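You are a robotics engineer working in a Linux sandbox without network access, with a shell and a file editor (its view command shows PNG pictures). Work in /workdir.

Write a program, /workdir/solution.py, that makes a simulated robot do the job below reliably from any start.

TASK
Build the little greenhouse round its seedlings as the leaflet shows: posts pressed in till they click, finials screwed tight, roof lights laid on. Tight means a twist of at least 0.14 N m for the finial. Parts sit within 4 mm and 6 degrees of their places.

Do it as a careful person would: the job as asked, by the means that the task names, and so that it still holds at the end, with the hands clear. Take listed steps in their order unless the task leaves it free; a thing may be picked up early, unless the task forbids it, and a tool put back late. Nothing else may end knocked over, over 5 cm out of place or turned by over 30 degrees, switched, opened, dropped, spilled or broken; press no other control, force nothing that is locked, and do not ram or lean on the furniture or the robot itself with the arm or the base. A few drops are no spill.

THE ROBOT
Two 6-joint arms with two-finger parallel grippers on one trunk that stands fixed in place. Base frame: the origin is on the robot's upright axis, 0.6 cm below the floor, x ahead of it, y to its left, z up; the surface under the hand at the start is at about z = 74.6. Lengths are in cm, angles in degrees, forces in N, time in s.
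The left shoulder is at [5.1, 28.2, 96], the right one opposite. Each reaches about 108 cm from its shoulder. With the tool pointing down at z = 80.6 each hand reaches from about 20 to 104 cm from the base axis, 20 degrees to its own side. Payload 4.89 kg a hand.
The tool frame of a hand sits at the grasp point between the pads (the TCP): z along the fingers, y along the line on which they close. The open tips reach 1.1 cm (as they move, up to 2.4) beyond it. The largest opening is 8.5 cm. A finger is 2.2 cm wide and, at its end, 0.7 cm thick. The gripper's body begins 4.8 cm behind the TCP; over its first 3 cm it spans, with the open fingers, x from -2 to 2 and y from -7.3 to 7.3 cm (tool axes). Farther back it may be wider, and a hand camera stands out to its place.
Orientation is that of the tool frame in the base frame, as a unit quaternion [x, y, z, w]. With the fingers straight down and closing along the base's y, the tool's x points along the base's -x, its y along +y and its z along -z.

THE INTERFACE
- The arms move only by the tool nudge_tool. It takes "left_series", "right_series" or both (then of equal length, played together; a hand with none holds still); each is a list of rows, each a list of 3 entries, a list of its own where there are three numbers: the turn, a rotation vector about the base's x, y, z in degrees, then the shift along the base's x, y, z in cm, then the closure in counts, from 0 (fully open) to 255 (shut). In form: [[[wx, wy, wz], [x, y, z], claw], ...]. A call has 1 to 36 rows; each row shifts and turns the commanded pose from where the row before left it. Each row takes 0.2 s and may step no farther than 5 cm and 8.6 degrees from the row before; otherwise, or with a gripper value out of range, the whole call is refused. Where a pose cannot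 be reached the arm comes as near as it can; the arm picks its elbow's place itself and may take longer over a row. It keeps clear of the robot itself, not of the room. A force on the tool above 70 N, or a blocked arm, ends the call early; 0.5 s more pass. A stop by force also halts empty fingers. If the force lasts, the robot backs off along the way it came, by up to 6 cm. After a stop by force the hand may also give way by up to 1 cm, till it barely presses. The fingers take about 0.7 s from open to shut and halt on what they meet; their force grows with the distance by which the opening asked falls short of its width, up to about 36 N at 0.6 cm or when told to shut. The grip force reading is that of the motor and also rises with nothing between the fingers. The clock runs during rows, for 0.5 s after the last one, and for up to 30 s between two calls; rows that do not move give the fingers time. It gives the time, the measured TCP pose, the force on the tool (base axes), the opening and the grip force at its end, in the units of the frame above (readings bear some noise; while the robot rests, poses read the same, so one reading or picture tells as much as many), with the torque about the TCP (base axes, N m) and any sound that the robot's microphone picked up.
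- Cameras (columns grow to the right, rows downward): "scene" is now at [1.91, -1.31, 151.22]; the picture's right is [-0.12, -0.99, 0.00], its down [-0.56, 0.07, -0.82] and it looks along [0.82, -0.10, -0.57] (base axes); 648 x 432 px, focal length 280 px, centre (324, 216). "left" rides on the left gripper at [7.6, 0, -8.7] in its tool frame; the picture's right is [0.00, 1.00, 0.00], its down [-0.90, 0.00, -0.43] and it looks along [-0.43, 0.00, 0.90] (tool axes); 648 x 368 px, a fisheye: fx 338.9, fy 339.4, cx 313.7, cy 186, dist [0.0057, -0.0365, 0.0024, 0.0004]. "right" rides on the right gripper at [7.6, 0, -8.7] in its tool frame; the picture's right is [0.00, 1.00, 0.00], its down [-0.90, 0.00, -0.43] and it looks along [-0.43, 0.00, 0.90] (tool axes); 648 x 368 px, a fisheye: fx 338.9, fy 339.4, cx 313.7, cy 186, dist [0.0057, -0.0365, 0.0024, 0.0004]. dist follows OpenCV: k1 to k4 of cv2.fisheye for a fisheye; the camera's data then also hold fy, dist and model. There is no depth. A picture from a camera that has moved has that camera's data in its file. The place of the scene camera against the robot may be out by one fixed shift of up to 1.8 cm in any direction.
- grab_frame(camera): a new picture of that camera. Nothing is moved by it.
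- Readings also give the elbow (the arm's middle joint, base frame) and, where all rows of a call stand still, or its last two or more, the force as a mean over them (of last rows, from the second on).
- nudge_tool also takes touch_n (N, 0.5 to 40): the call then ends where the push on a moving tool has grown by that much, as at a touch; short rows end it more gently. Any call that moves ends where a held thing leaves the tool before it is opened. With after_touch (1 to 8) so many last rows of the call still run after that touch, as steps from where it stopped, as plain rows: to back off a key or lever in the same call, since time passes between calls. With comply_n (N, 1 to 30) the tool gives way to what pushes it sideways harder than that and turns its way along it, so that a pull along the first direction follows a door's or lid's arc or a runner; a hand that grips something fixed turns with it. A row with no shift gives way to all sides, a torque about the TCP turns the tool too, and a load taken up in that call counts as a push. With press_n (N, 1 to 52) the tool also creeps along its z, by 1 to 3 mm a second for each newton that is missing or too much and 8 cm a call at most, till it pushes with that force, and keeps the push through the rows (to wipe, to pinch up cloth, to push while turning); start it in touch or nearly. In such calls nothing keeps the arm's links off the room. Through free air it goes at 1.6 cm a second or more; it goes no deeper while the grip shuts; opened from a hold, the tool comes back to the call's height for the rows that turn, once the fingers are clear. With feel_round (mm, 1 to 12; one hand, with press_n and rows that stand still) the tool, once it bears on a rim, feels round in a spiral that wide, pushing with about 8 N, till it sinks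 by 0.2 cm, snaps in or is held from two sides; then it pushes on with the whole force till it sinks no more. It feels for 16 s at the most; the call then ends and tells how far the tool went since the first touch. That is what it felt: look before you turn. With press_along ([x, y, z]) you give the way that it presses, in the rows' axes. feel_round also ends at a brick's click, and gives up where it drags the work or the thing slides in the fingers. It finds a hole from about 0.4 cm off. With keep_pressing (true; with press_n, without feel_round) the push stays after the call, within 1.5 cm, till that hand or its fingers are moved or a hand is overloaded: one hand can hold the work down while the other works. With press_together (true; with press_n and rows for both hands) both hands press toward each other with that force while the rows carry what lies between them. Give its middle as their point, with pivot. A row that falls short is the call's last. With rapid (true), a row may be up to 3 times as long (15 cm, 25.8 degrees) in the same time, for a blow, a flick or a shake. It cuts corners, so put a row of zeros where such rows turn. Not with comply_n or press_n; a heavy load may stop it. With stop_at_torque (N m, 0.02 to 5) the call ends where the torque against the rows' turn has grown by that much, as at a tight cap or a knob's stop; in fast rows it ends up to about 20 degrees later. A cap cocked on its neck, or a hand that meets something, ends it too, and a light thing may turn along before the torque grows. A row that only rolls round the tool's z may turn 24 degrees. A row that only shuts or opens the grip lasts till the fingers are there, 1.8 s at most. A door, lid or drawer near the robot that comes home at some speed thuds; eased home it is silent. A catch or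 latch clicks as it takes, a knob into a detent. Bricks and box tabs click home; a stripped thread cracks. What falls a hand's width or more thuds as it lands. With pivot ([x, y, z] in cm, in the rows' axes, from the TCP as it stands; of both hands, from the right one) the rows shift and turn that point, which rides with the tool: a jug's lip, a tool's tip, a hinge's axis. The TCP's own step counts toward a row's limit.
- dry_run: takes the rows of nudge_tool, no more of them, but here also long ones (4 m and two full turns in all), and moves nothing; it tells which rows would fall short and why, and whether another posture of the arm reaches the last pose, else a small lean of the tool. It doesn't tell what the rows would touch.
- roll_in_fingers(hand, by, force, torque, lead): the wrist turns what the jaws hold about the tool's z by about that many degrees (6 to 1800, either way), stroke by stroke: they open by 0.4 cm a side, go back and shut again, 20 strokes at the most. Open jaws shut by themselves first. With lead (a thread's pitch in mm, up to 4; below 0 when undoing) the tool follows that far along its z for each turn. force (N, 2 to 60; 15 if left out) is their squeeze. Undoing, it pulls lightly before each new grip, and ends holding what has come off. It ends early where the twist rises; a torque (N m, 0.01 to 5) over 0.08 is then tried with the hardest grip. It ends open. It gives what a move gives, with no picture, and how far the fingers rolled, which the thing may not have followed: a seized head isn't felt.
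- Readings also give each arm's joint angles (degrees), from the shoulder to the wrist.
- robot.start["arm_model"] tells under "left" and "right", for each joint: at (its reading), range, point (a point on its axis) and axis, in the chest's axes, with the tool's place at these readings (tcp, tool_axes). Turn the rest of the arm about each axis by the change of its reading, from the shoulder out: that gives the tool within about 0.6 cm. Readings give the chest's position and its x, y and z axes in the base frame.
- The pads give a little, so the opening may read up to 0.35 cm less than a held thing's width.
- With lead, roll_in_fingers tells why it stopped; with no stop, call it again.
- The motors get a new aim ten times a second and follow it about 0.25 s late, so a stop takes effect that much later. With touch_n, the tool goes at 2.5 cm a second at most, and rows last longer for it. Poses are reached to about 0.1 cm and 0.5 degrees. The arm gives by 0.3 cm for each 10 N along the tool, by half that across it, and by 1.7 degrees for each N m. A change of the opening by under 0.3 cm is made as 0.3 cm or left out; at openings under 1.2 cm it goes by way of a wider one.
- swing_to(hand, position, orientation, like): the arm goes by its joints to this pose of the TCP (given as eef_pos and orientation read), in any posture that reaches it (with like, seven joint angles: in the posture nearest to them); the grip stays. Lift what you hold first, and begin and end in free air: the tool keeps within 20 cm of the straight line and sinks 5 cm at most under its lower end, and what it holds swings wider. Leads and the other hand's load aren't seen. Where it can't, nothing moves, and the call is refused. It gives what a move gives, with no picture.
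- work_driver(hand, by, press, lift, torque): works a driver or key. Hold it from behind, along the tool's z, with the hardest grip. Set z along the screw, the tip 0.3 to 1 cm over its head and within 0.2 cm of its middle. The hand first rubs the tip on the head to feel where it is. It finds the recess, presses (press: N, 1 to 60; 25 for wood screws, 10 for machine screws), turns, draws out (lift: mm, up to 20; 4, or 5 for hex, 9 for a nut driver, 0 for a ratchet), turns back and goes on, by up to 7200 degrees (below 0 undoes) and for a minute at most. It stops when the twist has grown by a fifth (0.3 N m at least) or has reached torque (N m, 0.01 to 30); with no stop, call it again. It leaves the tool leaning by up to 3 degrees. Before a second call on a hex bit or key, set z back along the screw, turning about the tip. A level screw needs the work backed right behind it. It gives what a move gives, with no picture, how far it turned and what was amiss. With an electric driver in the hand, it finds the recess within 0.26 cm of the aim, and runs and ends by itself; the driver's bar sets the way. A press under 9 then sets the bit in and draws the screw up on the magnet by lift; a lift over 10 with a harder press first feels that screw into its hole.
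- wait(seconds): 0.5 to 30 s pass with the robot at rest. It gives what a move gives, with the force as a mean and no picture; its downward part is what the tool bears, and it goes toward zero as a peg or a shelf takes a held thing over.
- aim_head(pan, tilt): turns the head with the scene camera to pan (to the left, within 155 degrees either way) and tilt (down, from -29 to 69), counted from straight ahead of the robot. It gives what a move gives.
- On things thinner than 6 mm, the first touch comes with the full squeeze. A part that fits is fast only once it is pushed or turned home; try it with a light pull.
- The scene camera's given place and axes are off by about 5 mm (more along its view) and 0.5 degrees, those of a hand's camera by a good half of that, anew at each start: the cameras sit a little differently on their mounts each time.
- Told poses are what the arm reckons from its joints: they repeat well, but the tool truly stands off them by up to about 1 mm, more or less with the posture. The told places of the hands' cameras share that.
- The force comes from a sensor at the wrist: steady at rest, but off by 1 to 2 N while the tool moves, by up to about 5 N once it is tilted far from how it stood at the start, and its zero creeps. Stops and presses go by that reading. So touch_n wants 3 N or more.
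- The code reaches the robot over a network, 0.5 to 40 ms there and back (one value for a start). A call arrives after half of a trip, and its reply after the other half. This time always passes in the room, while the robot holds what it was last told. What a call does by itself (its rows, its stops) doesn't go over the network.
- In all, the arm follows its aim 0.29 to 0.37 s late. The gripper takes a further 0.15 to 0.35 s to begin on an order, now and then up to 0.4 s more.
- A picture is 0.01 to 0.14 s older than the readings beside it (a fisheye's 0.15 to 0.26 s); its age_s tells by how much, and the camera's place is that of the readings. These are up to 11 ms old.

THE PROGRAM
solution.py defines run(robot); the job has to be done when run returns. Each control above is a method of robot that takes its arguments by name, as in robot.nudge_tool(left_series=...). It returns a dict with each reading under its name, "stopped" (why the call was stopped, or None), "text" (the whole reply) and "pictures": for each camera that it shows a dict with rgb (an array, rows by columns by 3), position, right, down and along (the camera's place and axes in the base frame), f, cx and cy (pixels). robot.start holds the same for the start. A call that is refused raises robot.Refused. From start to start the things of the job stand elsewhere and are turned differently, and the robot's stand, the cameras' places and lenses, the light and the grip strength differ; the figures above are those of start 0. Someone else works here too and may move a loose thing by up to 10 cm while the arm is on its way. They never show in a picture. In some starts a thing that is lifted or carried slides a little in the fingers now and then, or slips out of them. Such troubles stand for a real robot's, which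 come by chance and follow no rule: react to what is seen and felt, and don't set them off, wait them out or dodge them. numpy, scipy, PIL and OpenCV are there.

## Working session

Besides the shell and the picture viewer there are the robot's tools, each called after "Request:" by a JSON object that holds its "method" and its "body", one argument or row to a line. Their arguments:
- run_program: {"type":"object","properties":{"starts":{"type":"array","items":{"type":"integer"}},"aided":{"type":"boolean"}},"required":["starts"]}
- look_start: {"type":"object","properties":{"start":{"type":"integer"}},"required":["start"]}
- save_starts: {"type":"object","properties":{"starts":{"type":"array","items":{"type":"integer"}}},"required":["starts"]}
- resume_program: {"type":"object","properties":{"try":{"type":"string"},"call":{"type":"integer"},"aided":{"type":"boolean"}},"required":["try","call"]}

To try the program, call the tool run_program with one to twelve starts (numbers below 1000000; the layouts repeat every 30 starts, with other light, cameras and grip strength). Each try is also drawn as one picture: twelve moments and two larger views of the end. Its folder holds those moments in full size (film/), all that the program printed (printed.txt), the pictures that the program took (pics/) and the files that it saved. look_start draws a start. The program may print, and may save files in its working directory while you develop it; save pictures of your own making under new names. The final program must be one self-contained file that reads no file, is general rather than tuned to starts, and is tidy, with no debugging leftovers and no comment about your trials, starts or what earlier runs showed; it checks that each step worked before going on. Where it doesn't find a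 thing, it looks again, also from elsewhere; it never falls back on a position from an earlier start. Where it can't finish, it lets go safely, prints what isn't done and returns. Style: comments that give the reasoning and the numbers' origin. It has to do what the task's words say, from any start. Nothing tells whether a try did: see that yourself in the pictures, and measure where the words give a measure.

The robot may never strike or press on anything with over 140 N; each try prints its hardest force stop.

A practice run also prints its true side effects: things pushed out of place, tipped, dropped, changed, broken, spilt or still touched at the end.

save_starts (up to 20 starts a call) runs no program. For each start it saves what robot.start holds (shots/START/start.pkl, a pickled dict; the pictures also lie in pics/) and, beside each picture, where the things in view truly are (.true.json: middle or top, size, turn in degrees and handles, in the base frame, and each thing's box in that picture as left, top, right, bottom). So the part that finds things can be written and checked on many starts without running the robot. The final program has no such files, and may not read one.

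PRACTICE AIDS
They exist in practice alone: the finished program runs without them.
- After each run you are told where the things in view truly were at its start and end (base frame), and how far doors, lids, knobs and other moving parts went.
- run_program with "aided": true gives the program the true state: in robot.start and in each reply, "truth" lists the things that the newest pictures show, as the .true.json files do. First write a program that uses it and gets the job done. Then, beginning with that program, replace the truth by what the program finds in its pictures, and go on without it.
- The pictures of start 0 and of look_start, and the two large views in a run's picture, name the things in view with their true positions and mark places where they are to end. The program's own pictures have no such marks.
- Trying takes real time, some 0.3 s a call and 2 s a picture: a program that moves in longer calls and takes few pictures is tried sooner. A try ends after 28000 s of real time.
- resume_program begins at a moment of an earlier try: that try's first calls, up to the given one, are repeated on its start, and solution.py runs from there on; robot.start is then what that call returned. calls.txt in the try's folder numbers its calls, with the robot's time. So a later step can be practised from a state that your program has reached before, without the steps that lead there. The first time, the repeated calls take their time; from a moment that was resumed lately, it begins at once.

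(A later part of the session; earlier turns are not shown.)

Request:
{"method": "run_program", "body": {
  "starts": [217,227,210,242,244,246,249,252,253,255,259,245],
  "aided": true
}}

```text
start 217: the program ran to its end; ended at 1279 s after 601 calls; force stops 0; side effects: none; picture: runs/027_start217/film.png
truly, at the start (base frame, cm): greenhouse plinth middle [82.7, -6.2, 75.8], turned -100.0 degrees; potted seedling middle [68.4, -21.9, 77.7], turned 5.0 degrees; potted seedling middle [58.8, -52.0, 77.7], turned 143.0 degrees; potted seedling middle [93.4, -27.9, 77.7], turned -24.0 degrees; potted seedling middle [65.9, -28.9, 77.7], turned -118.0 degrees; potted seedling middle [71.4, -43.9, 77.7], turned -39.0 degrees; long pane middle [100.4, 18.0, 80.1], turned -105.0 degrees; short pane middle [91.7, 20.3, 80.1], turned -105.0 degrees; long pane middle [96.0, 19.2, 80.1], turned -105.0 degrees; short pane middle [87.4, 21.5, 80.1], turned -105.0 degrees; gable middle [66.4, 32.8, 77.9], turned 176.0 degrees; roof light middle [80.6, -38.2, 76.0], turned -97.0 degrees; gable middle [68.9, 17.2, 77.9], turned -7.0 degrees; roof light middle [97.8, -44.0, 76.0], turned -55.0 degrees; ridge beam middle [66.9, -6.2, 75.1], turned -81.0 degrees; corner post middle [80.2, 31.5, 81.2], turned -96.0 degrees
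truly, at the end (base frame, cm): greenhouse plinth middle [71.6, -4.5, 75.8], turned -99.0 degrees; potted seedling middle [67.9, -10.0, 78.9], turned -3.0 degrees; potted seedling middle [73.5, -11.0, 78.9], turned 135.0 degrees; potted seedling middle [69.9, 1.8, 78.9], turned -48.0 degrees; potted seedling middle [75.4, 1.0, 78.9], turned -97.0 degrees; potted seedling middle [71.6, -4.5, 78.9], turned -1.0 degrees; long pane middle [65.4, -3.6, 81.9], turned 81.0 degrees; short pane middle [73.2, 5.1, 81.9], turned 170.0 degrees; long pane middle [77.8, -5.5, 81.9], turned 81.0 degrees; short pane middle [70.0, -14.2, 81.9], turned 171.0 degrees; gable middle [73.2, 5.2, 90.3], turned 81.0 degrees; roof light middle [76.5, -5.2, 90.4], turned -99.0 degrees; gable middle [69.9, -14.1, 90.3], turned 81.0 degrees; roof light middle [66.7, -3.6, 90.4], turned 81.0 degrees; ridge beam middle [71.5, -4.6, 92.2], turned -100.0 degrees; corner post middle [76.2, -15.2, 81.8], turned 171.0 degrees

start 227: the program ran to its end; ended at 876 s after 511 calls; force stops 0; side effects: none; picture: runs/027_start227/film.png
truly, at the start (base frame, cm): greenhouse plinth middle [86.5, -23.3, 74.2], turned -114.0 degrees; potted seedling middle [68.1, -50.7, 76.1], turned -26.0 degrees; potted seedling middle [70.3, -60.4, 76.1], turned -167.0 degrees; potted seedling middle [68.9, -42.8, 76.1], turned 100.0 degrees; potted seedling middle [59.9, -22.0, 76.1], turned -83.0 degrees; potted seedling middle [63.0, -62.0, 76.1], turned -36.0 degrees; long pane middle [99.1, 2.8, 78.5], turned -97.0 degrees; short pane middle [90.2, 3.8, 78.5], turned -97.0 degrees; long pane middle [94.7, 3.3, 78.5], turned -97.0 degrees; short pane middle [85.7, 4.4, 78.5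], turned -97.0 degrees; gable middle [81.4, 20.8, 76.3], turned -91.0 degrees; roof light middle [81.2, -51.3, 74.4], turned -93.0 degrees; gable middle [71.0, -1.6, 76.3], turned -3.0 degrees; roof light middle [95.4, -60.4, 74.4], turned 62.0 degrees; ridge beam middle [65.1, -20.4, 73.5], turned -93.0 degrees; corner post middle [78.5, 14.1, 79.6], turned -98.0 degrees
truly, at the end (base frame, cm): greenhouse plinth middle [78.7, -18.8, 74.2], turned -54.0 degrees; potted seedling middle [77.4, -12.3, 77.3], turned 84.0 degrees; potted seedling middle [78.7, -18.8, 77.3], turned -130.0 degrees; potted seedling middle [73.0, -15.6, 77.3], turned 122.0 degrees; potted seedling middle [80.0, -25.2, 77.3], turned -31.0 degrees; potted seedling middle [84.5, -22.1, 77.3], turned 0.0 degrees; long pane middle [73.7, -22.6, 80.3], turned 126.0 degrees; short pane middle [82.9, 3.7, 75.3], turned -120.0 degrees; long pane middle [83.7, -15.1, 80.3], turned 126.0 degrees; short pane middle [84.5, -26.7, 80.3], turned -144.0 degrees; gable middle [81.4, 20.8, 76.3], turned -91.0 degrees; roof light middle [81.2, -51.3, 74.4], turned -93.0 degrees; gable middle [60.4, -38.3, 76.3], turned 177.0 degrees; roof light middle [95.4, -60.4, 74.4], turned 62.0 degrees; ridge beam middle [62.7, 5.6, 73.5], turned -93.0 degrees; corner post middle [67.8, -14.7, 80.2], turned -143.0 degrees

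start 210: the program ran to its end; ended at 1365 s after 643 calls; force stops 0; side effects: none; picture: runs/027_start210/film.png
truly, at the start (base frame, cm): greenhouse plinth middle [82.2, -7.6, 74.8], turned -176.0 degrees; potted seedling middle [64.5, -14.6, 76.7], turned -169.0 degrees; potted seedling middle [71.3, -30.1, 76.7], turned 173.0 degrees; potted seedling middle [69.9, -44.1, 76.7], turned 88.0 degrees; potted seedling middle [62.9, -32.9, 76.7], turned -105.0 degrees; potted seedling middle [62.9, -41.1, 76.7], turned -147.0 degrees; long pane middle [97.9, 24.9, 79.1], turned -90.0 degrees; short pane middle [88.9, 25.0, 79.1], turned -90.0 degrees; long pane middle [93.4, 24.9, 79.1], turned -90.0 degrees; short pane middle [84.4, 25.0, 79.1], turned -90.0 degrees; gable middle [92.0, 44.0, 76.9], turned -122.0 degrees; roof light middle [80.8, -30.9, 75.0], turned 86.0 degrees; gable middle [64.6, 28.0, 76.9], turned 150.0 degrees; roof light middle [98.3, -32.9, 75.0], turned 177.0 degrees; ridge beam middle [66.1, 5.2, 74.1], turned -97.0 degrees; corner post middle [73.7, 30.5, 80.2], turned -85.0 degrees
truly, at the end (base frame, cm): greenhouse plinth middle [74.4, -7.8, 74.8], turned -160.0 degrees; potted seedling middle [67.8, -7.2, 77.9], turned 136.0 degrees; potted seedling middle [69.7, -12.4, 77.9], turned -169.0 degrees; potted seedling middle [79.1, -3.1, 77.9], turned -24.0 degrees; potted seedling middle [81.0, -8.4, 77.9], turned -83.0 degrees; long pane middle [76.4, -13.7, 80.9], turned 19.0 degrees; short pane middle [65.1, -11.0, 80.9], turned -70.0 degrees; long pane middle [72.2, -1.8, 80.9], turned 20.0 degrees; short pane middle [83.6, -4.5, 80.9], turned -71.0 degrees; gable middle [83.6, -4.4, 89.3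], turned -161.0 degrees; roof light middle [76.1, -12.4, 89.5], turned 20.0 degrees; gable middle [65.2, -11.1, 89.3], turned 19.0 degrees; roof light middle [72.8, -3.1, 89.5], turned -160.0 degrees; ridge beam middle [74.4, -7.7, 91.3], turned 20.0 degrees; corner post middle [63.0, -5.1, 80.8], turned -161.0 degrees; corner post middle [67.2, -17.0, 80.8], turned -70.0 degrees

start 242: the program ran to its end; ended at 1306 s after 622 calls; force stops 0; side effects: none; picture: runs/027_start242/film.png
truly, at the start (base frame, cm): greenhouse plinth middle [86.6, -6.2, 75.1], turned -1.0 degrees; potted seedling middle [63.8, -34.6, 77.0], turned -28.0 degrees; potted seedling middle [85.9, -22.4, 77.0], turned -89.0 degrees; potted seedling middle [72.0, -54.7, 77.0], turned 27.0 degrees; potted seedling middle [73.7, -33.2, 77.0], turned 96.0 degrees; potted seedling middle [66.4, -47.0, 77.0], turned 172.0 degrees; long pane middle [99.4, 16.8, 79.4], turned -105.0 degrees; short pane middle [90.8, 19.2, 79.4], turned -105.0 degrees; long pane middle [95.1, 18.0, 79.4], turned -105.0 degrees; short pane middle [86.4, 20.4, 79.4], turned -105.0 degrees; gable middle [68.1, 16.5, 77.2], turned -1.0 degrees; roof light middle [81.5, -37.7, 75.3], turned -94.0 degrees; gable middle [72.6, 21.1, 77.2], turned -6.0 degrees; roof light middle [99.9, -45.7, 75.3], turned -48.0 degrees; ridge beam middle [63.0, -6.5, 74.4], turned 90.0 degrees; corner post middle [79.3, 31.4, 80.5], turned -97.0 degrees
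truly, at the end (base frame, cm): greenhouse plinth middle [70.6, -10.1, 75.1], turned 72.0 degrees; potted seedling middle [75.1, -5.3, 78.2], turned -16.0 degrees; potted seedling middle [66.2, -15.1, 78.2], turned -76.0 degrees; potted seedling middle [69.8, -3.6, 78.2], turned 24.0 degrees; potted seedling middle [71.5, -16.7, 78.2], turned 50.0 degrees; potted seedling middle [70.6, -10.1, 78.2], turned -159.0 degrees; long pane middle [64.6, -8.2, 81.2], turned 72.0 degrees; short pane middle [67.6, -19.4, 81.2], turned -17.0 degrees; long pane middle [76.6, -12.0, 81.2], turned 73.0 degrees; short pane middle [73.6, -0.8, 81.2], turned -17.0 degrees; gable middle [73.5, -0.8, 89.6], turned 72.0 degrees; roof light middle [75.3, -11.5, 89.8], turned -107.0 degrees; gable middle [67.7, -19.5, 89.6], turned 73.0 degrees; roof light middle [65.9, -8.6, 89.8], turned 73.0 degrees; ridge beam middle [70.5, -10.1, 91.6], turned 73.0 degrees; corner post middle [79.5, -2.7, 81.1], turned 163.0 degrees

start 244: the program ran to its end; ended at 1334 s after 606 calls; force stops 0; side effects: none; picture: runs/027_start244/film.png
truly, at the start (base frame, cm): greenhouse plinth middle [86.2, -0.2, 75.6], turned -40.0 degrees; potted seedling middle [70.4, -45.4, 77.5], turned -116.0 degrees; potted seedling middle [76.0, -37.1, 77.5], turned 102.0 degrees; potted seedling middle [79.0, -22.8, 77.5], turned -102.0 degrees; potted seedling middle [67.5, -36.6, 77.5], turned -14.0 degrees; potted seedling middle [70.1, -22.0, 77.5], turned 114.0 degrees; long pane middle [97.1, 26.4, 80.0], turned -92.0 degrees; short pane middle [88.1, 26.7, 80.0], turned -92.0 degrees; long pane middle [92.6, 26.5, 80.0], turned -92.0 degrees; short pane middle [83.6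, 26.9, 80.0], turned -92.0 degrees; gable middle [69.4, 42.6, 77.7], turned 86.0 degrees; roof light middle [88.3, -31.1, 75.8], turned -89.0 degrees; gable middle [65.8, 25.4, 77.7], turned -30.0 degrees; roof light middle [103.8, -27.2, 75.8], turned -90.0 degrees; ridge beam middle [68.1, -5.2, 74.9], turned -90.0 degrees; corner post middle [77.1, 32.8, 81.0], turned -87.0 degrees
truly, at the end (base frame, cm): greenhouse plinth middle [74.3, -0.7, 75.6], turned -69.0 degrees; potted seedling middle [74.4, -0.7, 78.7], turned -80.0 degrees; potted seedling middle [74.8, 5.9, 78.7], turned 154.0 degrees; potted seedling middle [79.1, -5.3, 78.7], turned -110.0 degrees; potted seedling middle [69.6, 3.9, 78.7], turned 7.0 degrees; potted seedling middle [74.0, -7.3, 78.7], turned 150.0 degrees; long pane middle [68.4, -3.0, 81.8], turned -69.0 degrees; short pane middle [70.8, 8.4, 81.8], turned 21.0 degrees; long pane middle [80.2, 1.6, 81.8], turned -69.0 degrees; short pane middle [77.9, -9.9, 81.8], turned 21.0 degrees; gable middle [70.8, 8.4, 90.1], turned 111.0 degrees; roof light middle [79.0, 1.2, 90.3], turned -69.0 degrees; gable middle [77.9, -9.8, 90.1], turned -69.0 degrees; roof light middle [69.8, -2.6, 90.3], turned 111.0 degrees; ridge beam middle [74.3, -0.7, 92.1], turned 112.0 degrees; corner post middle [76.7, 10.7, 81.6], turned -69.0 degrees

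start 246: the program ran to its end; ended at 1185 s after 541 calls; force stops 0; side effects: none; picture: runs/027_start246/film.png
truly, at the start (base frame, cm): greenhouse plinth middle [81.5, -10.7, 74.3], turned 63.0 degrees; potted seedling middle [73.0, -29.9, 76.2], turned -97.0 degrees; potted seedling middle [75.0, -37.4, 76.2], turned -55.0 degrees; potted seedling middle [75.3, -48.3, 76.2], turned -10.0 degrees; potted seedling middle [75.4, -57.0, 76.2], turned -3.0 degrees; potted seedling middle [66.6, -36.9, 76.2], turned 90.0 degrees; long pane middle [96.2, 20.2, 78.7], turned -100.0 degrees; short pane middle [87.3, 21.7, 78.7], turned -100.0 degrees; long pane middle [91.7, 20.9, 78.7], turned -100.0 degrees; short pane middle [82.8, 22.5, 78.7], turned -100.0 degrees; gable middle [64.3, 29.6, 76.4], turned 180.0 degrees; roof light middle [83.2, -38.3, 74.5], turned -90.0 degrees; gable middle [68.9, 21.4, 76.4], turned -6.0 degrees; roof light middle [92.1, -39.3, 74.5], turned -89.0 degrees; ridge beam middle [61.9, -7.1, 73.6], turned -96.0 degrees; corner post middle [75.5, 25.3, 79.7], turned -94.0 degrees
truly, at the end (base frame, cm): greenhouse plinth middle [72.0, -6.9, 74.3], turned 77.0 degrees; potted seedling middle [70.6, -0.4, 77.4], turned -127.0 degrees; potted seedling middle [76.0, -1.7, 77.4], turned -11.0 degrees; potted seedling middle [67.9, -12.3, 77.4], turned 21.0 degrees; potted seedling middle [73.4, -13.5, 77.4], turned 0.0 degrees; potted seedling middle [72.0, -6.9, 77.4], turned 122.0 degrees; long pane middle [65.9, -5.5, 80.5], turned -103.0 degrees; short pane middle [69.7, -16.5, 80.5], turned -13.0 degrees; long pane middle [78.1, -8.3, 80.5], turned -103.0 degrees; short pane middle [74.2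, 2.6, 80.5], turned -13.0 degrees; gable middle [69.8, -16.5, 88.8], turned 78.0 degrees; roof light middle [76.9, -8.0, 89.0], turned -103.0 degrees; gable middle [74.2, 2.6, 88.8], turned -103.0 degrees; roof light middle [67.2, -5.7, 89.0], turned -103.0 degrees; ridge beam middle [72.0, -6.9, 90.8], turned -103.0 degrees; corner post middle [68.0, 4.0, 80.3], turned -103.0 degrees

start 249: the program ran to its end; ended at 1204 s after 560 calls; force stops 0; side effects: none; picture: runs/027_start249/film.png
truly, at the start (base frame, cm): greenhouse plinth middle [81.5, 1.9, 75.2], turned -85.0 degrees; potted seedling middle [69.5, -38.1, 77.1], turned -20.0 degrees; potted seedling middle [63.9, -11.8, 77.1], turned -10.0 degrees; potted seedling middle [83.1, -16.3, 77.1], turned 90.0 degrees; potted seedling middle [61.3, -24.6, 77.1], turned -12.0 degrees; potted seedling middle [60.6, -42.2, 77.1], turned 157.0 degrees; long pane middle [98.4, 28.9, 79.5], turned -86.0 degrees; short pane middle [89.5, 28.3, 79.5], turned -86.0 degrees; long pane middle [93.9, 28.6, 79.5], turned -86.0 degrees; short pane middle [85.0, 28.0, 79.5], turned -86.0 degrees; gable middle [72.0, 40.1, 77.3], turned -87.0 degrees; roof light middle [78.7, -34.6, 75.4], turned -99.0 degrees; gable middle [71.3, 26.5, 77.3], turned 0.0 degrees; roof light middle [97.9, -38.5, 75.4], turned -130.0 degrees; ridge beam middle [67.1, 3.6, 74.5], turned 77.0 degrees; corner post middle [77.6, 34.0, 80.6], turned -93.0 degrees
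truly, at the end (base frame, cm): greenhouse plinth middle [81.5, 2.0, 75.2], turned -86.0 degrees; potted seedling middle [78.3, 7.8, 78.3], turned -15.0 degrees; potted seedling middle [81.6, 2.0, 78.3], turned -13.0 degrees; potted seedling middle [79.2, -4.3, 78.3], turned 95.0 degrees; potted seedling middle [84.7, -3.8, 78.3], turned 7.0 degrees; potted seedling middle [83.7, 8.1, 78.3], turned -164.0 degrees; long pane middle [75.2, 1.6, 81.3], turned -86.0 degrees; short pane middle [80.8, 11.7, 81.3], turned 4.0 degrees; long pane middle [87.8, 2.4, 81.3], turned -86.0 degrees; short pane middle [82.3, -7.8, 81.3], turned 4.0 degrees; gable middle [82.3, -7.8, 89.7], turned -86.0 degrees; roof light middle [76.6, 1.6, 89.9], turned -86.0 degrees; gable middle [80.8, 11.7, 89.7], turned 94.0 degrees; roof light middle [86.5, 2.2, 89.9], turned -86.0 degrees; ridge beam middle [81.6, 1.9, 91.7], turned -85.0 degrees; corner post middle [87.1, 12.2, 81.2], turned -176.0 degrees

start 252: the program ran to its end; ended at 1539 s after 763 calls; force stops 0; side effects: none; picture: runs/027_start252/film.png
truly, at the start (base frame, cm): greenhouse plinth middle [82.0, 2.1, 75.0], turned -175.0 degrees; potted seedling middle [71.8, -25.6, 76.9], turned 34.0 degrees; potted seedling middle [93.5, -17.2, 76.9], turned -71.0 degrees; potted seedling middle [69.6, -50.0, 76.9], turned 75.0 degrees; potted seedling middle [80.8, -11.7, 76.9], turned 52.0 degrees; potted seedling middle [64.4, -23.6, 76.9], turned -10.0 degrees; long pane middle [96.8, 22.1, 79.4], turned -97.0 degrees; short pane middle [87.9, 23.2, 79.4], turned -97.0 degrees; long pane middle [92.4, 22.7, 79.4], turned -97.0 degrees; short pane middle [83.4, 23.8, 79.4], turned -97.0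 degrees; gable middle [64.6, 14.9, 77.1], turned 4.0 degrees; roof light middle [83.8, -33.4, 75.2], turned -96.0 degrees; gable middle [69.1, 23.0, 77.1], turned 11.0 degrees; roof light middle [96.3, -33.3, 75.2], turned -99.0 degrees; ridge beam middle [66.7, -7.0, 74.3], turned -86.0 degrees; corner post middle [75.5, 34.9, 80.4], turned -88.0 degrees
truly, at the end (base frame, cm): greenhouse plinth middle [72.2, 2.0, 75.0], turned -175.0 degrees; potted seedling middle [77.9, 5.3, 78.1], turned 29.0 degrees; potted seedling middle [78.5, -0.3, 78.1], turned -82.0 degrees; potted seedling middle [66.0, 4.3, 78.1], turned 33.0 degrees; potted seedling middle [66.4, -1.3, 78.1], turned 56.0 degrees; potted seedling middle [72.2, 1.9, 78.1], turned 9.0 degrees; long pane middle [96.8, 22.1, 79.4], turned -97.0 degrees; short pane middle [87.9, 23.2, 79.4], turned -97.0 degrees; long pane middle [92.4, 22.7, 79.4], turned -97.0 degrees; short pane middle [83.4, 23.8, 79.4], turned -97.0 degrees; gable middle [61.0, 23.3, 77.1], turned 3.0 degrees; roof light middle [83.8, -33.4, 75.2], turned -96.0 degrees; gable middle [69.1, 23.0, 77.1], turned 11.0 degrees; roof light middle [96.3, -33.3, 75.2], turned -99.0 degrees; ridge beam middle [87.8, -55.3, 74.3], turned 154.0 degrees; corner post middle [65.7, 37.8, 74.7], turned -6.0 degrees

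start 253: the program ran to its end; ended at 1272 s after 607 calls; force stops 0; side effects: none; picture: runs/027_start253/film.png
truly, at the start (base frame, cm): greenhouse plinth middle [82.8, -14.2, 75.0], turned -4.0 degrees; potted seedling middle [80.6, -33.3, 76.9], turned 127.0 degrees; potted seedling middle [66.0, -35.6, 76.9], turned -40.0 degrees; potted seedling middle [69.8, -53.1, 76.9], turned -9.0 degrees; potted seedling middle [58.3, -38.0, 76.9], turned 12.0 degrees; potted seedling middle [66.1, -44.8, 76.9], turned 132.0 degrees; long pane middle [98.7, 11.9, 79.3], turned -91.0 degrees; short pane middle [89.7, 12.2, 79.3], turned -91.0 degrees; long pane middle [94.2, 12.0, 79.3], turned -91.0 degrees; short pane middle [85.2, 12.3, 79.3], turned -91.0 degrees; gable middle [73.0, 13.9, 77.1], turned 171.0 degrees; roof light middle [77.8, -48.9, 75.2], turned 83.0 degrees; gable middle [87.1, 28.0, 77.1], turned 94.0 degrees; roof light middle [95.0, -49.7, 75.2], turned 27.0 degrees; ridge beam middle [61.4, -13.5, 74.3], turned -100.0 degrees; corner post middle [78.4, 15.7, 80.4], turned -95.0 degrees
truly, at the end (base frame, cm): greenhouse plinth middle [78.9, -16.1, 75.0], turned -18.0 degrees; potted seedling middle [72.2, -17.0, 78.1], turned -13.0 degrees; potted seedling middle [74.0, -11.7, 78.1], turned -57.0 degrees; potted seedling middle [83.8, -20.6, 78.1], turned -71.0 degrees; potted seedling middle [85.4, -15.3, 78.1], turned 41.0 degrees; potted seedling middle [78.9, -16.1, 78.1], turned 160.0 degrees; long pane middle [80.8, -10.1, 81.1], turned -18.0 degrees; short pane middle [69.5, -13.2, 81.1], turned -108.0 degrees; long pane middle [77.0, -22.1, 81.1], turned -18.0 degrees; short pane middle [88.2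, -19.0, 81.1], turned -108.0 degrees; gable middle [88.2, -19.1, 89.5], turned 163.0 degrees; roof light middle [77.4, -20.9, 89.6], turned -17.0 degrees; gable middle [69.6, -13.2, 89.5], turned -17.0 degrees; roof light middle [80.5, -11.4, 89.6], turned 163.0 degrees; ridge beam middle [78.9, -16.2, 91.4], turned -18.0 degrees; corner post middle [71.4, -7.2, 81.0], turned -108.0 degrees

start 255: the program ran to its end; ended at 1238 s after 580 calls; force stops 0; side effects: none; picture: runs/027_start255/film.png
truly, at the start (base frame, cm): greenhouse plinth middle [87.0, -7.1, 75.7], turned -177.0 degrees; potted seedling middle [102.0, -49.2, 77.6], turned -2.0 degrees; potted seedling middle [75.0, -31.6, 77.6], turned -59.0 degrees; potted seedling middle [84.2, -55.8, 77.6], turned 101.0 degrees; potted seedling middle [78.2, -23.2, 77.6], turned 165.0 degrees; potted seedling middle [75.8, -52.8, 77.6], turned -65.0 degrees; long pane middle [96.1, 20.9, 80.1], turned -88.0 degrees; short pane middle [87.1, 20.5, 80.1], turned -88.0 degrees; long pane middle [91.6, 20.7, 80.1], turned -88.0 degrees; short pane middle [82.6, 20.3, 80.1], turned -88.0 degrees; gable middle [65.5, 15.0, 77.8], turned 3.0 degrees; roof light middle [85.2, -40.3, 75.9], turned -79.0 degrees; gable middle [70.1, 19.7, 77.8], turned 3.0 degrees; roof light middle [100.3, -31.4, 75.9], turned -82.0 degrees; ridge beam middle [64.4, -13.9, 75.0], turned -80.0 degrees; corner post middle [74.5, 25.6, 81.1], turned -84.0 degrees
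truly, at the end (base frame, cm): greenhouse plinth middle [72.9, -5.4, 75.7], turned -177.0 degrees; potted seedling middle [78.7, -2.3, 78.8], turned 62.0 degrees; potted seedling middle [66.8, -3.0, 78.8], turned -114.0 degrees; potted seedling middle [79.2, -7.9, 78.8], turned 149.0 degrees; potted seedling middle [67.2, -8.5, 78.8], turned 167.0 degrees; potted seedling middle [73.0, -5.4, 78.8], turned -32.0 degrees; long pane middle [72.5, 0.9, 81.9], turned 3.0 degrees; short pane middle [82.8, -4.9, 81.9], turned -87.0 degrees; long pane middle [73.3, -11.7, 81.9], turned 4.0 degrees; short pane middle [63.2, -6.0, 81.9], turned -87.0 degrees; gable middle [82.7, -4.8, 90.2], turned 3.0 degrees; roof light middle [73.1, -10.3, 90.4], turned 3.0 degrees; gable middle [63.2, -5.9, 90.2], turned 3.0 degrees; roof light middle [72.6, -0.4, 90.4], turned 3.0 degrees; ridge beam middle [72.9, -5.4, 92.2], turned -176.0 degrees; corner post middle [62.8, 0.3, 81.8], turned -87.0 degrees

start 259: the program ran to its end; ended at 1342 s after 630 calls; force stops 0; side effects: none; picture: runs/027_start259/film.png
truly, at the start (base frame, cm): greenhouse plinth middle [86.5, -3.0, 75.7], turned 18.0 degrees; potted seedling middle [69.3, -23.5, 77.6], turned 98.0 degrees; potted seedling middle [77.9, -32.4, 77.6], turned -56.0 degrees; potted seedling middle [66.4, -31.1, 77.6], turned 44.0 degrees; potted seedling middle [88.4, -44.9, 77.6], turned -106.0 degrees; potted seedling middle [75.0, -41.4, 77.6], turned -98.0 degrees; long pane middle [98.0, 29.8, 80.0], turned -95.0 degrees; short pane middle [89.1, 30.6, 80.0], turned -95.0 degrees; long pane middle [93.6, 30.2, 80.0], turned -95.0 degrees; short pane middle [84.6, 31.0, 80.0], turned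 -95.0 degrees; gable middle [66.6, 19.7, 77.8], turned -8.0 degrees; roof light middle [88.0, -29.5, 75.9], turned -87.0 degrees; gable middle [71.2, 27.3, 77.8], turned 3.0 degrees; roof light middle [101.2, -28.7, 75.9], turned -73.0 degrees; ridge beam middle [67.1, -4.9, 75.0], turned -85.0 degrees; corner post middle [76.1, 37.2, 81.1], turned -90.0 degrees
truly, at the end (base frame, cm): greenhouse plinth middle [76.5, -0.7, 75.7], turned 78.0 degrees; potted seedling middle [80.5, 4.6, 78.8], turned 100.0 degrees; potted seedling middle [76.5, -0.7, 78.8], turned -37.0 degrees; potted seedling middle [75.0, 5.7, 78.8], turned 17.0 degrees; potted seedling middle [72.6, -6.0, 78.8], turned -85.0 degrees; potted seedling middle [78.1, -7.2, 78.8], turned -124.0 degrees; long pane middle [70.3, 0.6, 81.8], turned -102.0 degrees; short pane middle [74.5, -10.3, 81.8], turned -12.0 degrees; long pane middle [82.6, -2.0, 81.8], turned -102.0 degrees; short pane middle [78.5, 8.9, 81.8], turned -12.0 degrees; gable middle [74.5, -10.3, 90.2], turned -102.0 degrees; roof light middle [81.3, -1.7, 90.4], turned -101.0 degrees; gable middle [78.4, 8.8, 90.2], turned 78.0 degrees; roof light middle [71.6, 0.4, 90.4], turned 79.0 degrees; ridge beam middle [76.4, -0.7, 92.2], turned -102.0 degrees; corner post middle [80.6, -11.6, 81.7], turned 168.0 degrees

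start 245: the program ran to its end; ended at 1134 s after 672 calls; force stops 4, the hardest at 331 N; side effects: none; picture: runs/027_start245/film.png
truly, at the start (base frame, cm): greenhouse plinth middle [78.4, -4.2, 74.3], turned -85.0 degrees; potted seedling middle [101.0, -37.9, 76.2], turned -168.0 degrees; potted seedling middle [94.6, -50.1, 76.2], turned 172.0 degrees; potted seedling middle [74.4, -32.7, 76.2], turned 115.0 degrees; potted seedling middle [74.2, -50.2, 76.2], turned -32.0 degrees; potted seedling middle [66.0, -22.6, 76.2], turned -147.0 degrees; long pane middle [94.7, 24.0, 78.6], turned -89.0 degrees; short pane middle [85.7, 23.9, 78.6], turned -89.0 degrees; long pane middle [90.2, 23.9, 78.6], turned -89.0 degrees; short pane middle [81.2, 23.8, 78.6], turned -89.0 degrees; gable middle [58.2, 33.4, 76.4], turned 8.0 degrees; roof light middle [87.6, -35.2, 74.5], turned -86.0 degrees; gable middle [66.6, 17.5, 76.4], turned -170.0 degrees; roof light middle [98.5, -17.0, 74.5], turned 91.0 degrees; ridge beam middle [63.9, -6.3, 73.6], turned -84.0 degrees; corner post middle [71.8, 33.7, 79.7], turned -85.0 degrees
truly, at the end (base frame, cm): greenhouse plinth middle [76.6, 1.8, 74.3], turned -86.0 degrees; potted seedling middle [73.5, 7.7, 77.4], turned -14.0 degrees; potted seedling middle [79.1, 8.1, 77.4], turned -137.0 degrees; potted seedling middle [74.3, -4.3, 77.4], turned 133.0 degrees; potted seedling middle [79.9, -4.0, 77.4], turned -41.0 degrees; potted seedling middle [76.7, 1.8, 77.4], turned -127.0 degrees; long pane middle [70.3, 1.4, 80.4], turned -86.0 degrees; short pane middle [76.0, 11.6, 80.4], turned 4.0 degrees; long pane middle [83.0, 2.3, 80.4], turned -86.0 degrees; short pane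 middle [77.3, -7.9, 80.4], turned 4.0 degrees; gable middle [76.4, 6.2, 83.9], turned -90.0 degrees; roof light middle [87.6, -35.2, 74.5], turned -86.0 degrees; gable middle [78.4, -20.2, 76.4], turned 21.0 degrees; roof light middle [98.5, -17.0, 74.5], turned 91.0 degrees; ridge beam middle [88.0, -20.4, 76.8], turned -1.0 degrees; corner post middle [69.7, 11.2, 80.3], turned -85.0 degrees
```

```bash
cd /workdir && python dev/sum.py 027 | cut -c1-900; grep -c "out of reach" runs/027*/log.txt | sed 's/.*start//' | tr '\n' ' '
```

```text
210 369:long pane does not go in | 378:long pane has moved | 2157T | 2181T | 642:BUILT
217 331:long pane has slipped out | 462:feel_round gable 0.75 | 2125T | 2164T | 600:BUILT
227 431:short pane does not go in | 437:feel_round short pane 9.46 | 443:short pane is not where it was | 474:short pane cannot be brought within reach | 480:short pane cannot be brought within reach | 486:short pane cannot be brought within reach | 492:short pane cannot be brought within reach | 498:short pane cannot be brought within reach | 504:short pane cannot be brought within reach; giving up | 504:Not finished, since short pane cannot be brought within reach. Still to be fitted: 1 x short pane, 2 x gable, 
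242 426:short pane does not go in | 435:short pane has moved | 2126T | 2156T | 621:BUILT
244 212:post has slipped out | 460:feel_round gable 0.79 | 2157T | 536:feel_round finial 0.91 | 2167T | 575:heard: thud stopped  | 575:roof light has slipped out | 605:BUILT
245 390:feel_round gable 0.61 | 485:feel_round finial 1.15 | 491:plinth is not where it was | 493:stopped in row 16 (right hand): force on tool passed its limit at 331 N (readings are from after stop); comman | 527:a plinth is not seen | 551:a plinth is not seen | 575:a plinth is not seen | 599:a plinth is not seen | 623:a plinth is not seen | 647:a plinth is not seen; giving up | 647:Not finished, since a plinth is not seen. Still to be fitted: 2 x finial, 2 x roof light.
246 2125T | 2174T | 540:BUILT
249 73:pot has slipped out | 2135T | 2169T | 559:BUILT
252 108:pot is not where it was | 266:feel_round post 0.79 | 279:feel_round post 0.59 | 295:feel_round post 0.32 | 301:post does not click | 326:feel_round post 1.22 | 333:post is not where it was | 402:feel_round post 1.13 | 414:feel_round post 0.89 | 426:feel_round post 1.12 | 429:post does not go in | 455:feel_round post 1.17 | 467:feel_round post 1.13 | 479:feel_round post 0.83 | 482:post does not go in | 507:feel_round post 1.15 | 519:feel_round post 1.12 | 534:feel_round post 1.12 | 537:post does not go in | 562:feel_round post 1.16 | 575:feel_round post 0.91 | 588:feel_round post 1.13 | 591:post does not go in | 616:feel_round post 1.14 | 629:feel_round post 1.15 | 642:feel_round post 0.89 | 645:post does not go in | 670:feel_round post 1.17 | 684:feel_round post 0.94 | 696:feel_round post 0.74 | 699:post does not go in | 727:feel_round post 1.15 | 740:feel_round post 0.93 | 752:f
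253 80:pot is not where it was | 2171T | 2155T | 536:roof light has slid in fingers | 556:roof light has slid in fingers | 606:BUILT
255 2145T | 2135T | 579:BUILT
259 423:feel_round gable 0.86 | 2163T | 489:heard: thud stopped  | 489:finial has slipped out | 2146T | 629:BUILT
pot        gauge 0.00..0.00..0.00 final -0.15..0.03..0.22 []
post       gauge -0.43..-0.15..0.12 final -0.01..0.12..0.90 [('-0.33', '246', 167), ('-0.31', '252', 235), ('-0.37', '252', 320), ('-0.31', '252', 396), ('-0.38', '252', 420), ('-0.42', '252', 448), ('-0.32', '252', 501), ('-0.36', '252', 513), ('-0.36', '252', 525), ('-0.42', '252', 556), ('-0.43', '252', 581), ('-0.35', '252', 610), ('-0.35', '252', 622), ('-0.40', '252', 664), ('-0.34', '252', 719), ('-0.33', '252', 746), ('-0.34', '255', 200)]
long pane  gauge -0.30..-0.02..0.21 final -0.11..0.05..3.13 [('-0.30', '246', 266)]
short pane gauge -0.25..0.01..0.16 final -0.07..0.04..9.46 []
gable      gauge -0.08..0.06..0.33 final -0.07..0.02..0.21 [('0.33', '245', 418)]
beam       gauge -0.12..0.01..0.13 final 0.02..0.12..0.14 []
finial     gauge -0.44..-0.19..-0.03 final 0.61..0.70..0.80 [('-0.44', '210', 588), ('-0.31', '244', 529)]
roof light gauge 0.00..0.00..0.00 final -0.12..-0.02..0.08 []
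210/log.txt:0 217/log.txt:0 227/log.txt:0 242/log.txt:0 244/log.txt:0 245/log.txt:0 246/log.txt:0 249/log.txt:0 252/log.txt:0 253/log.txt:0 255/log.txt:0 259/log.txt:0 
```

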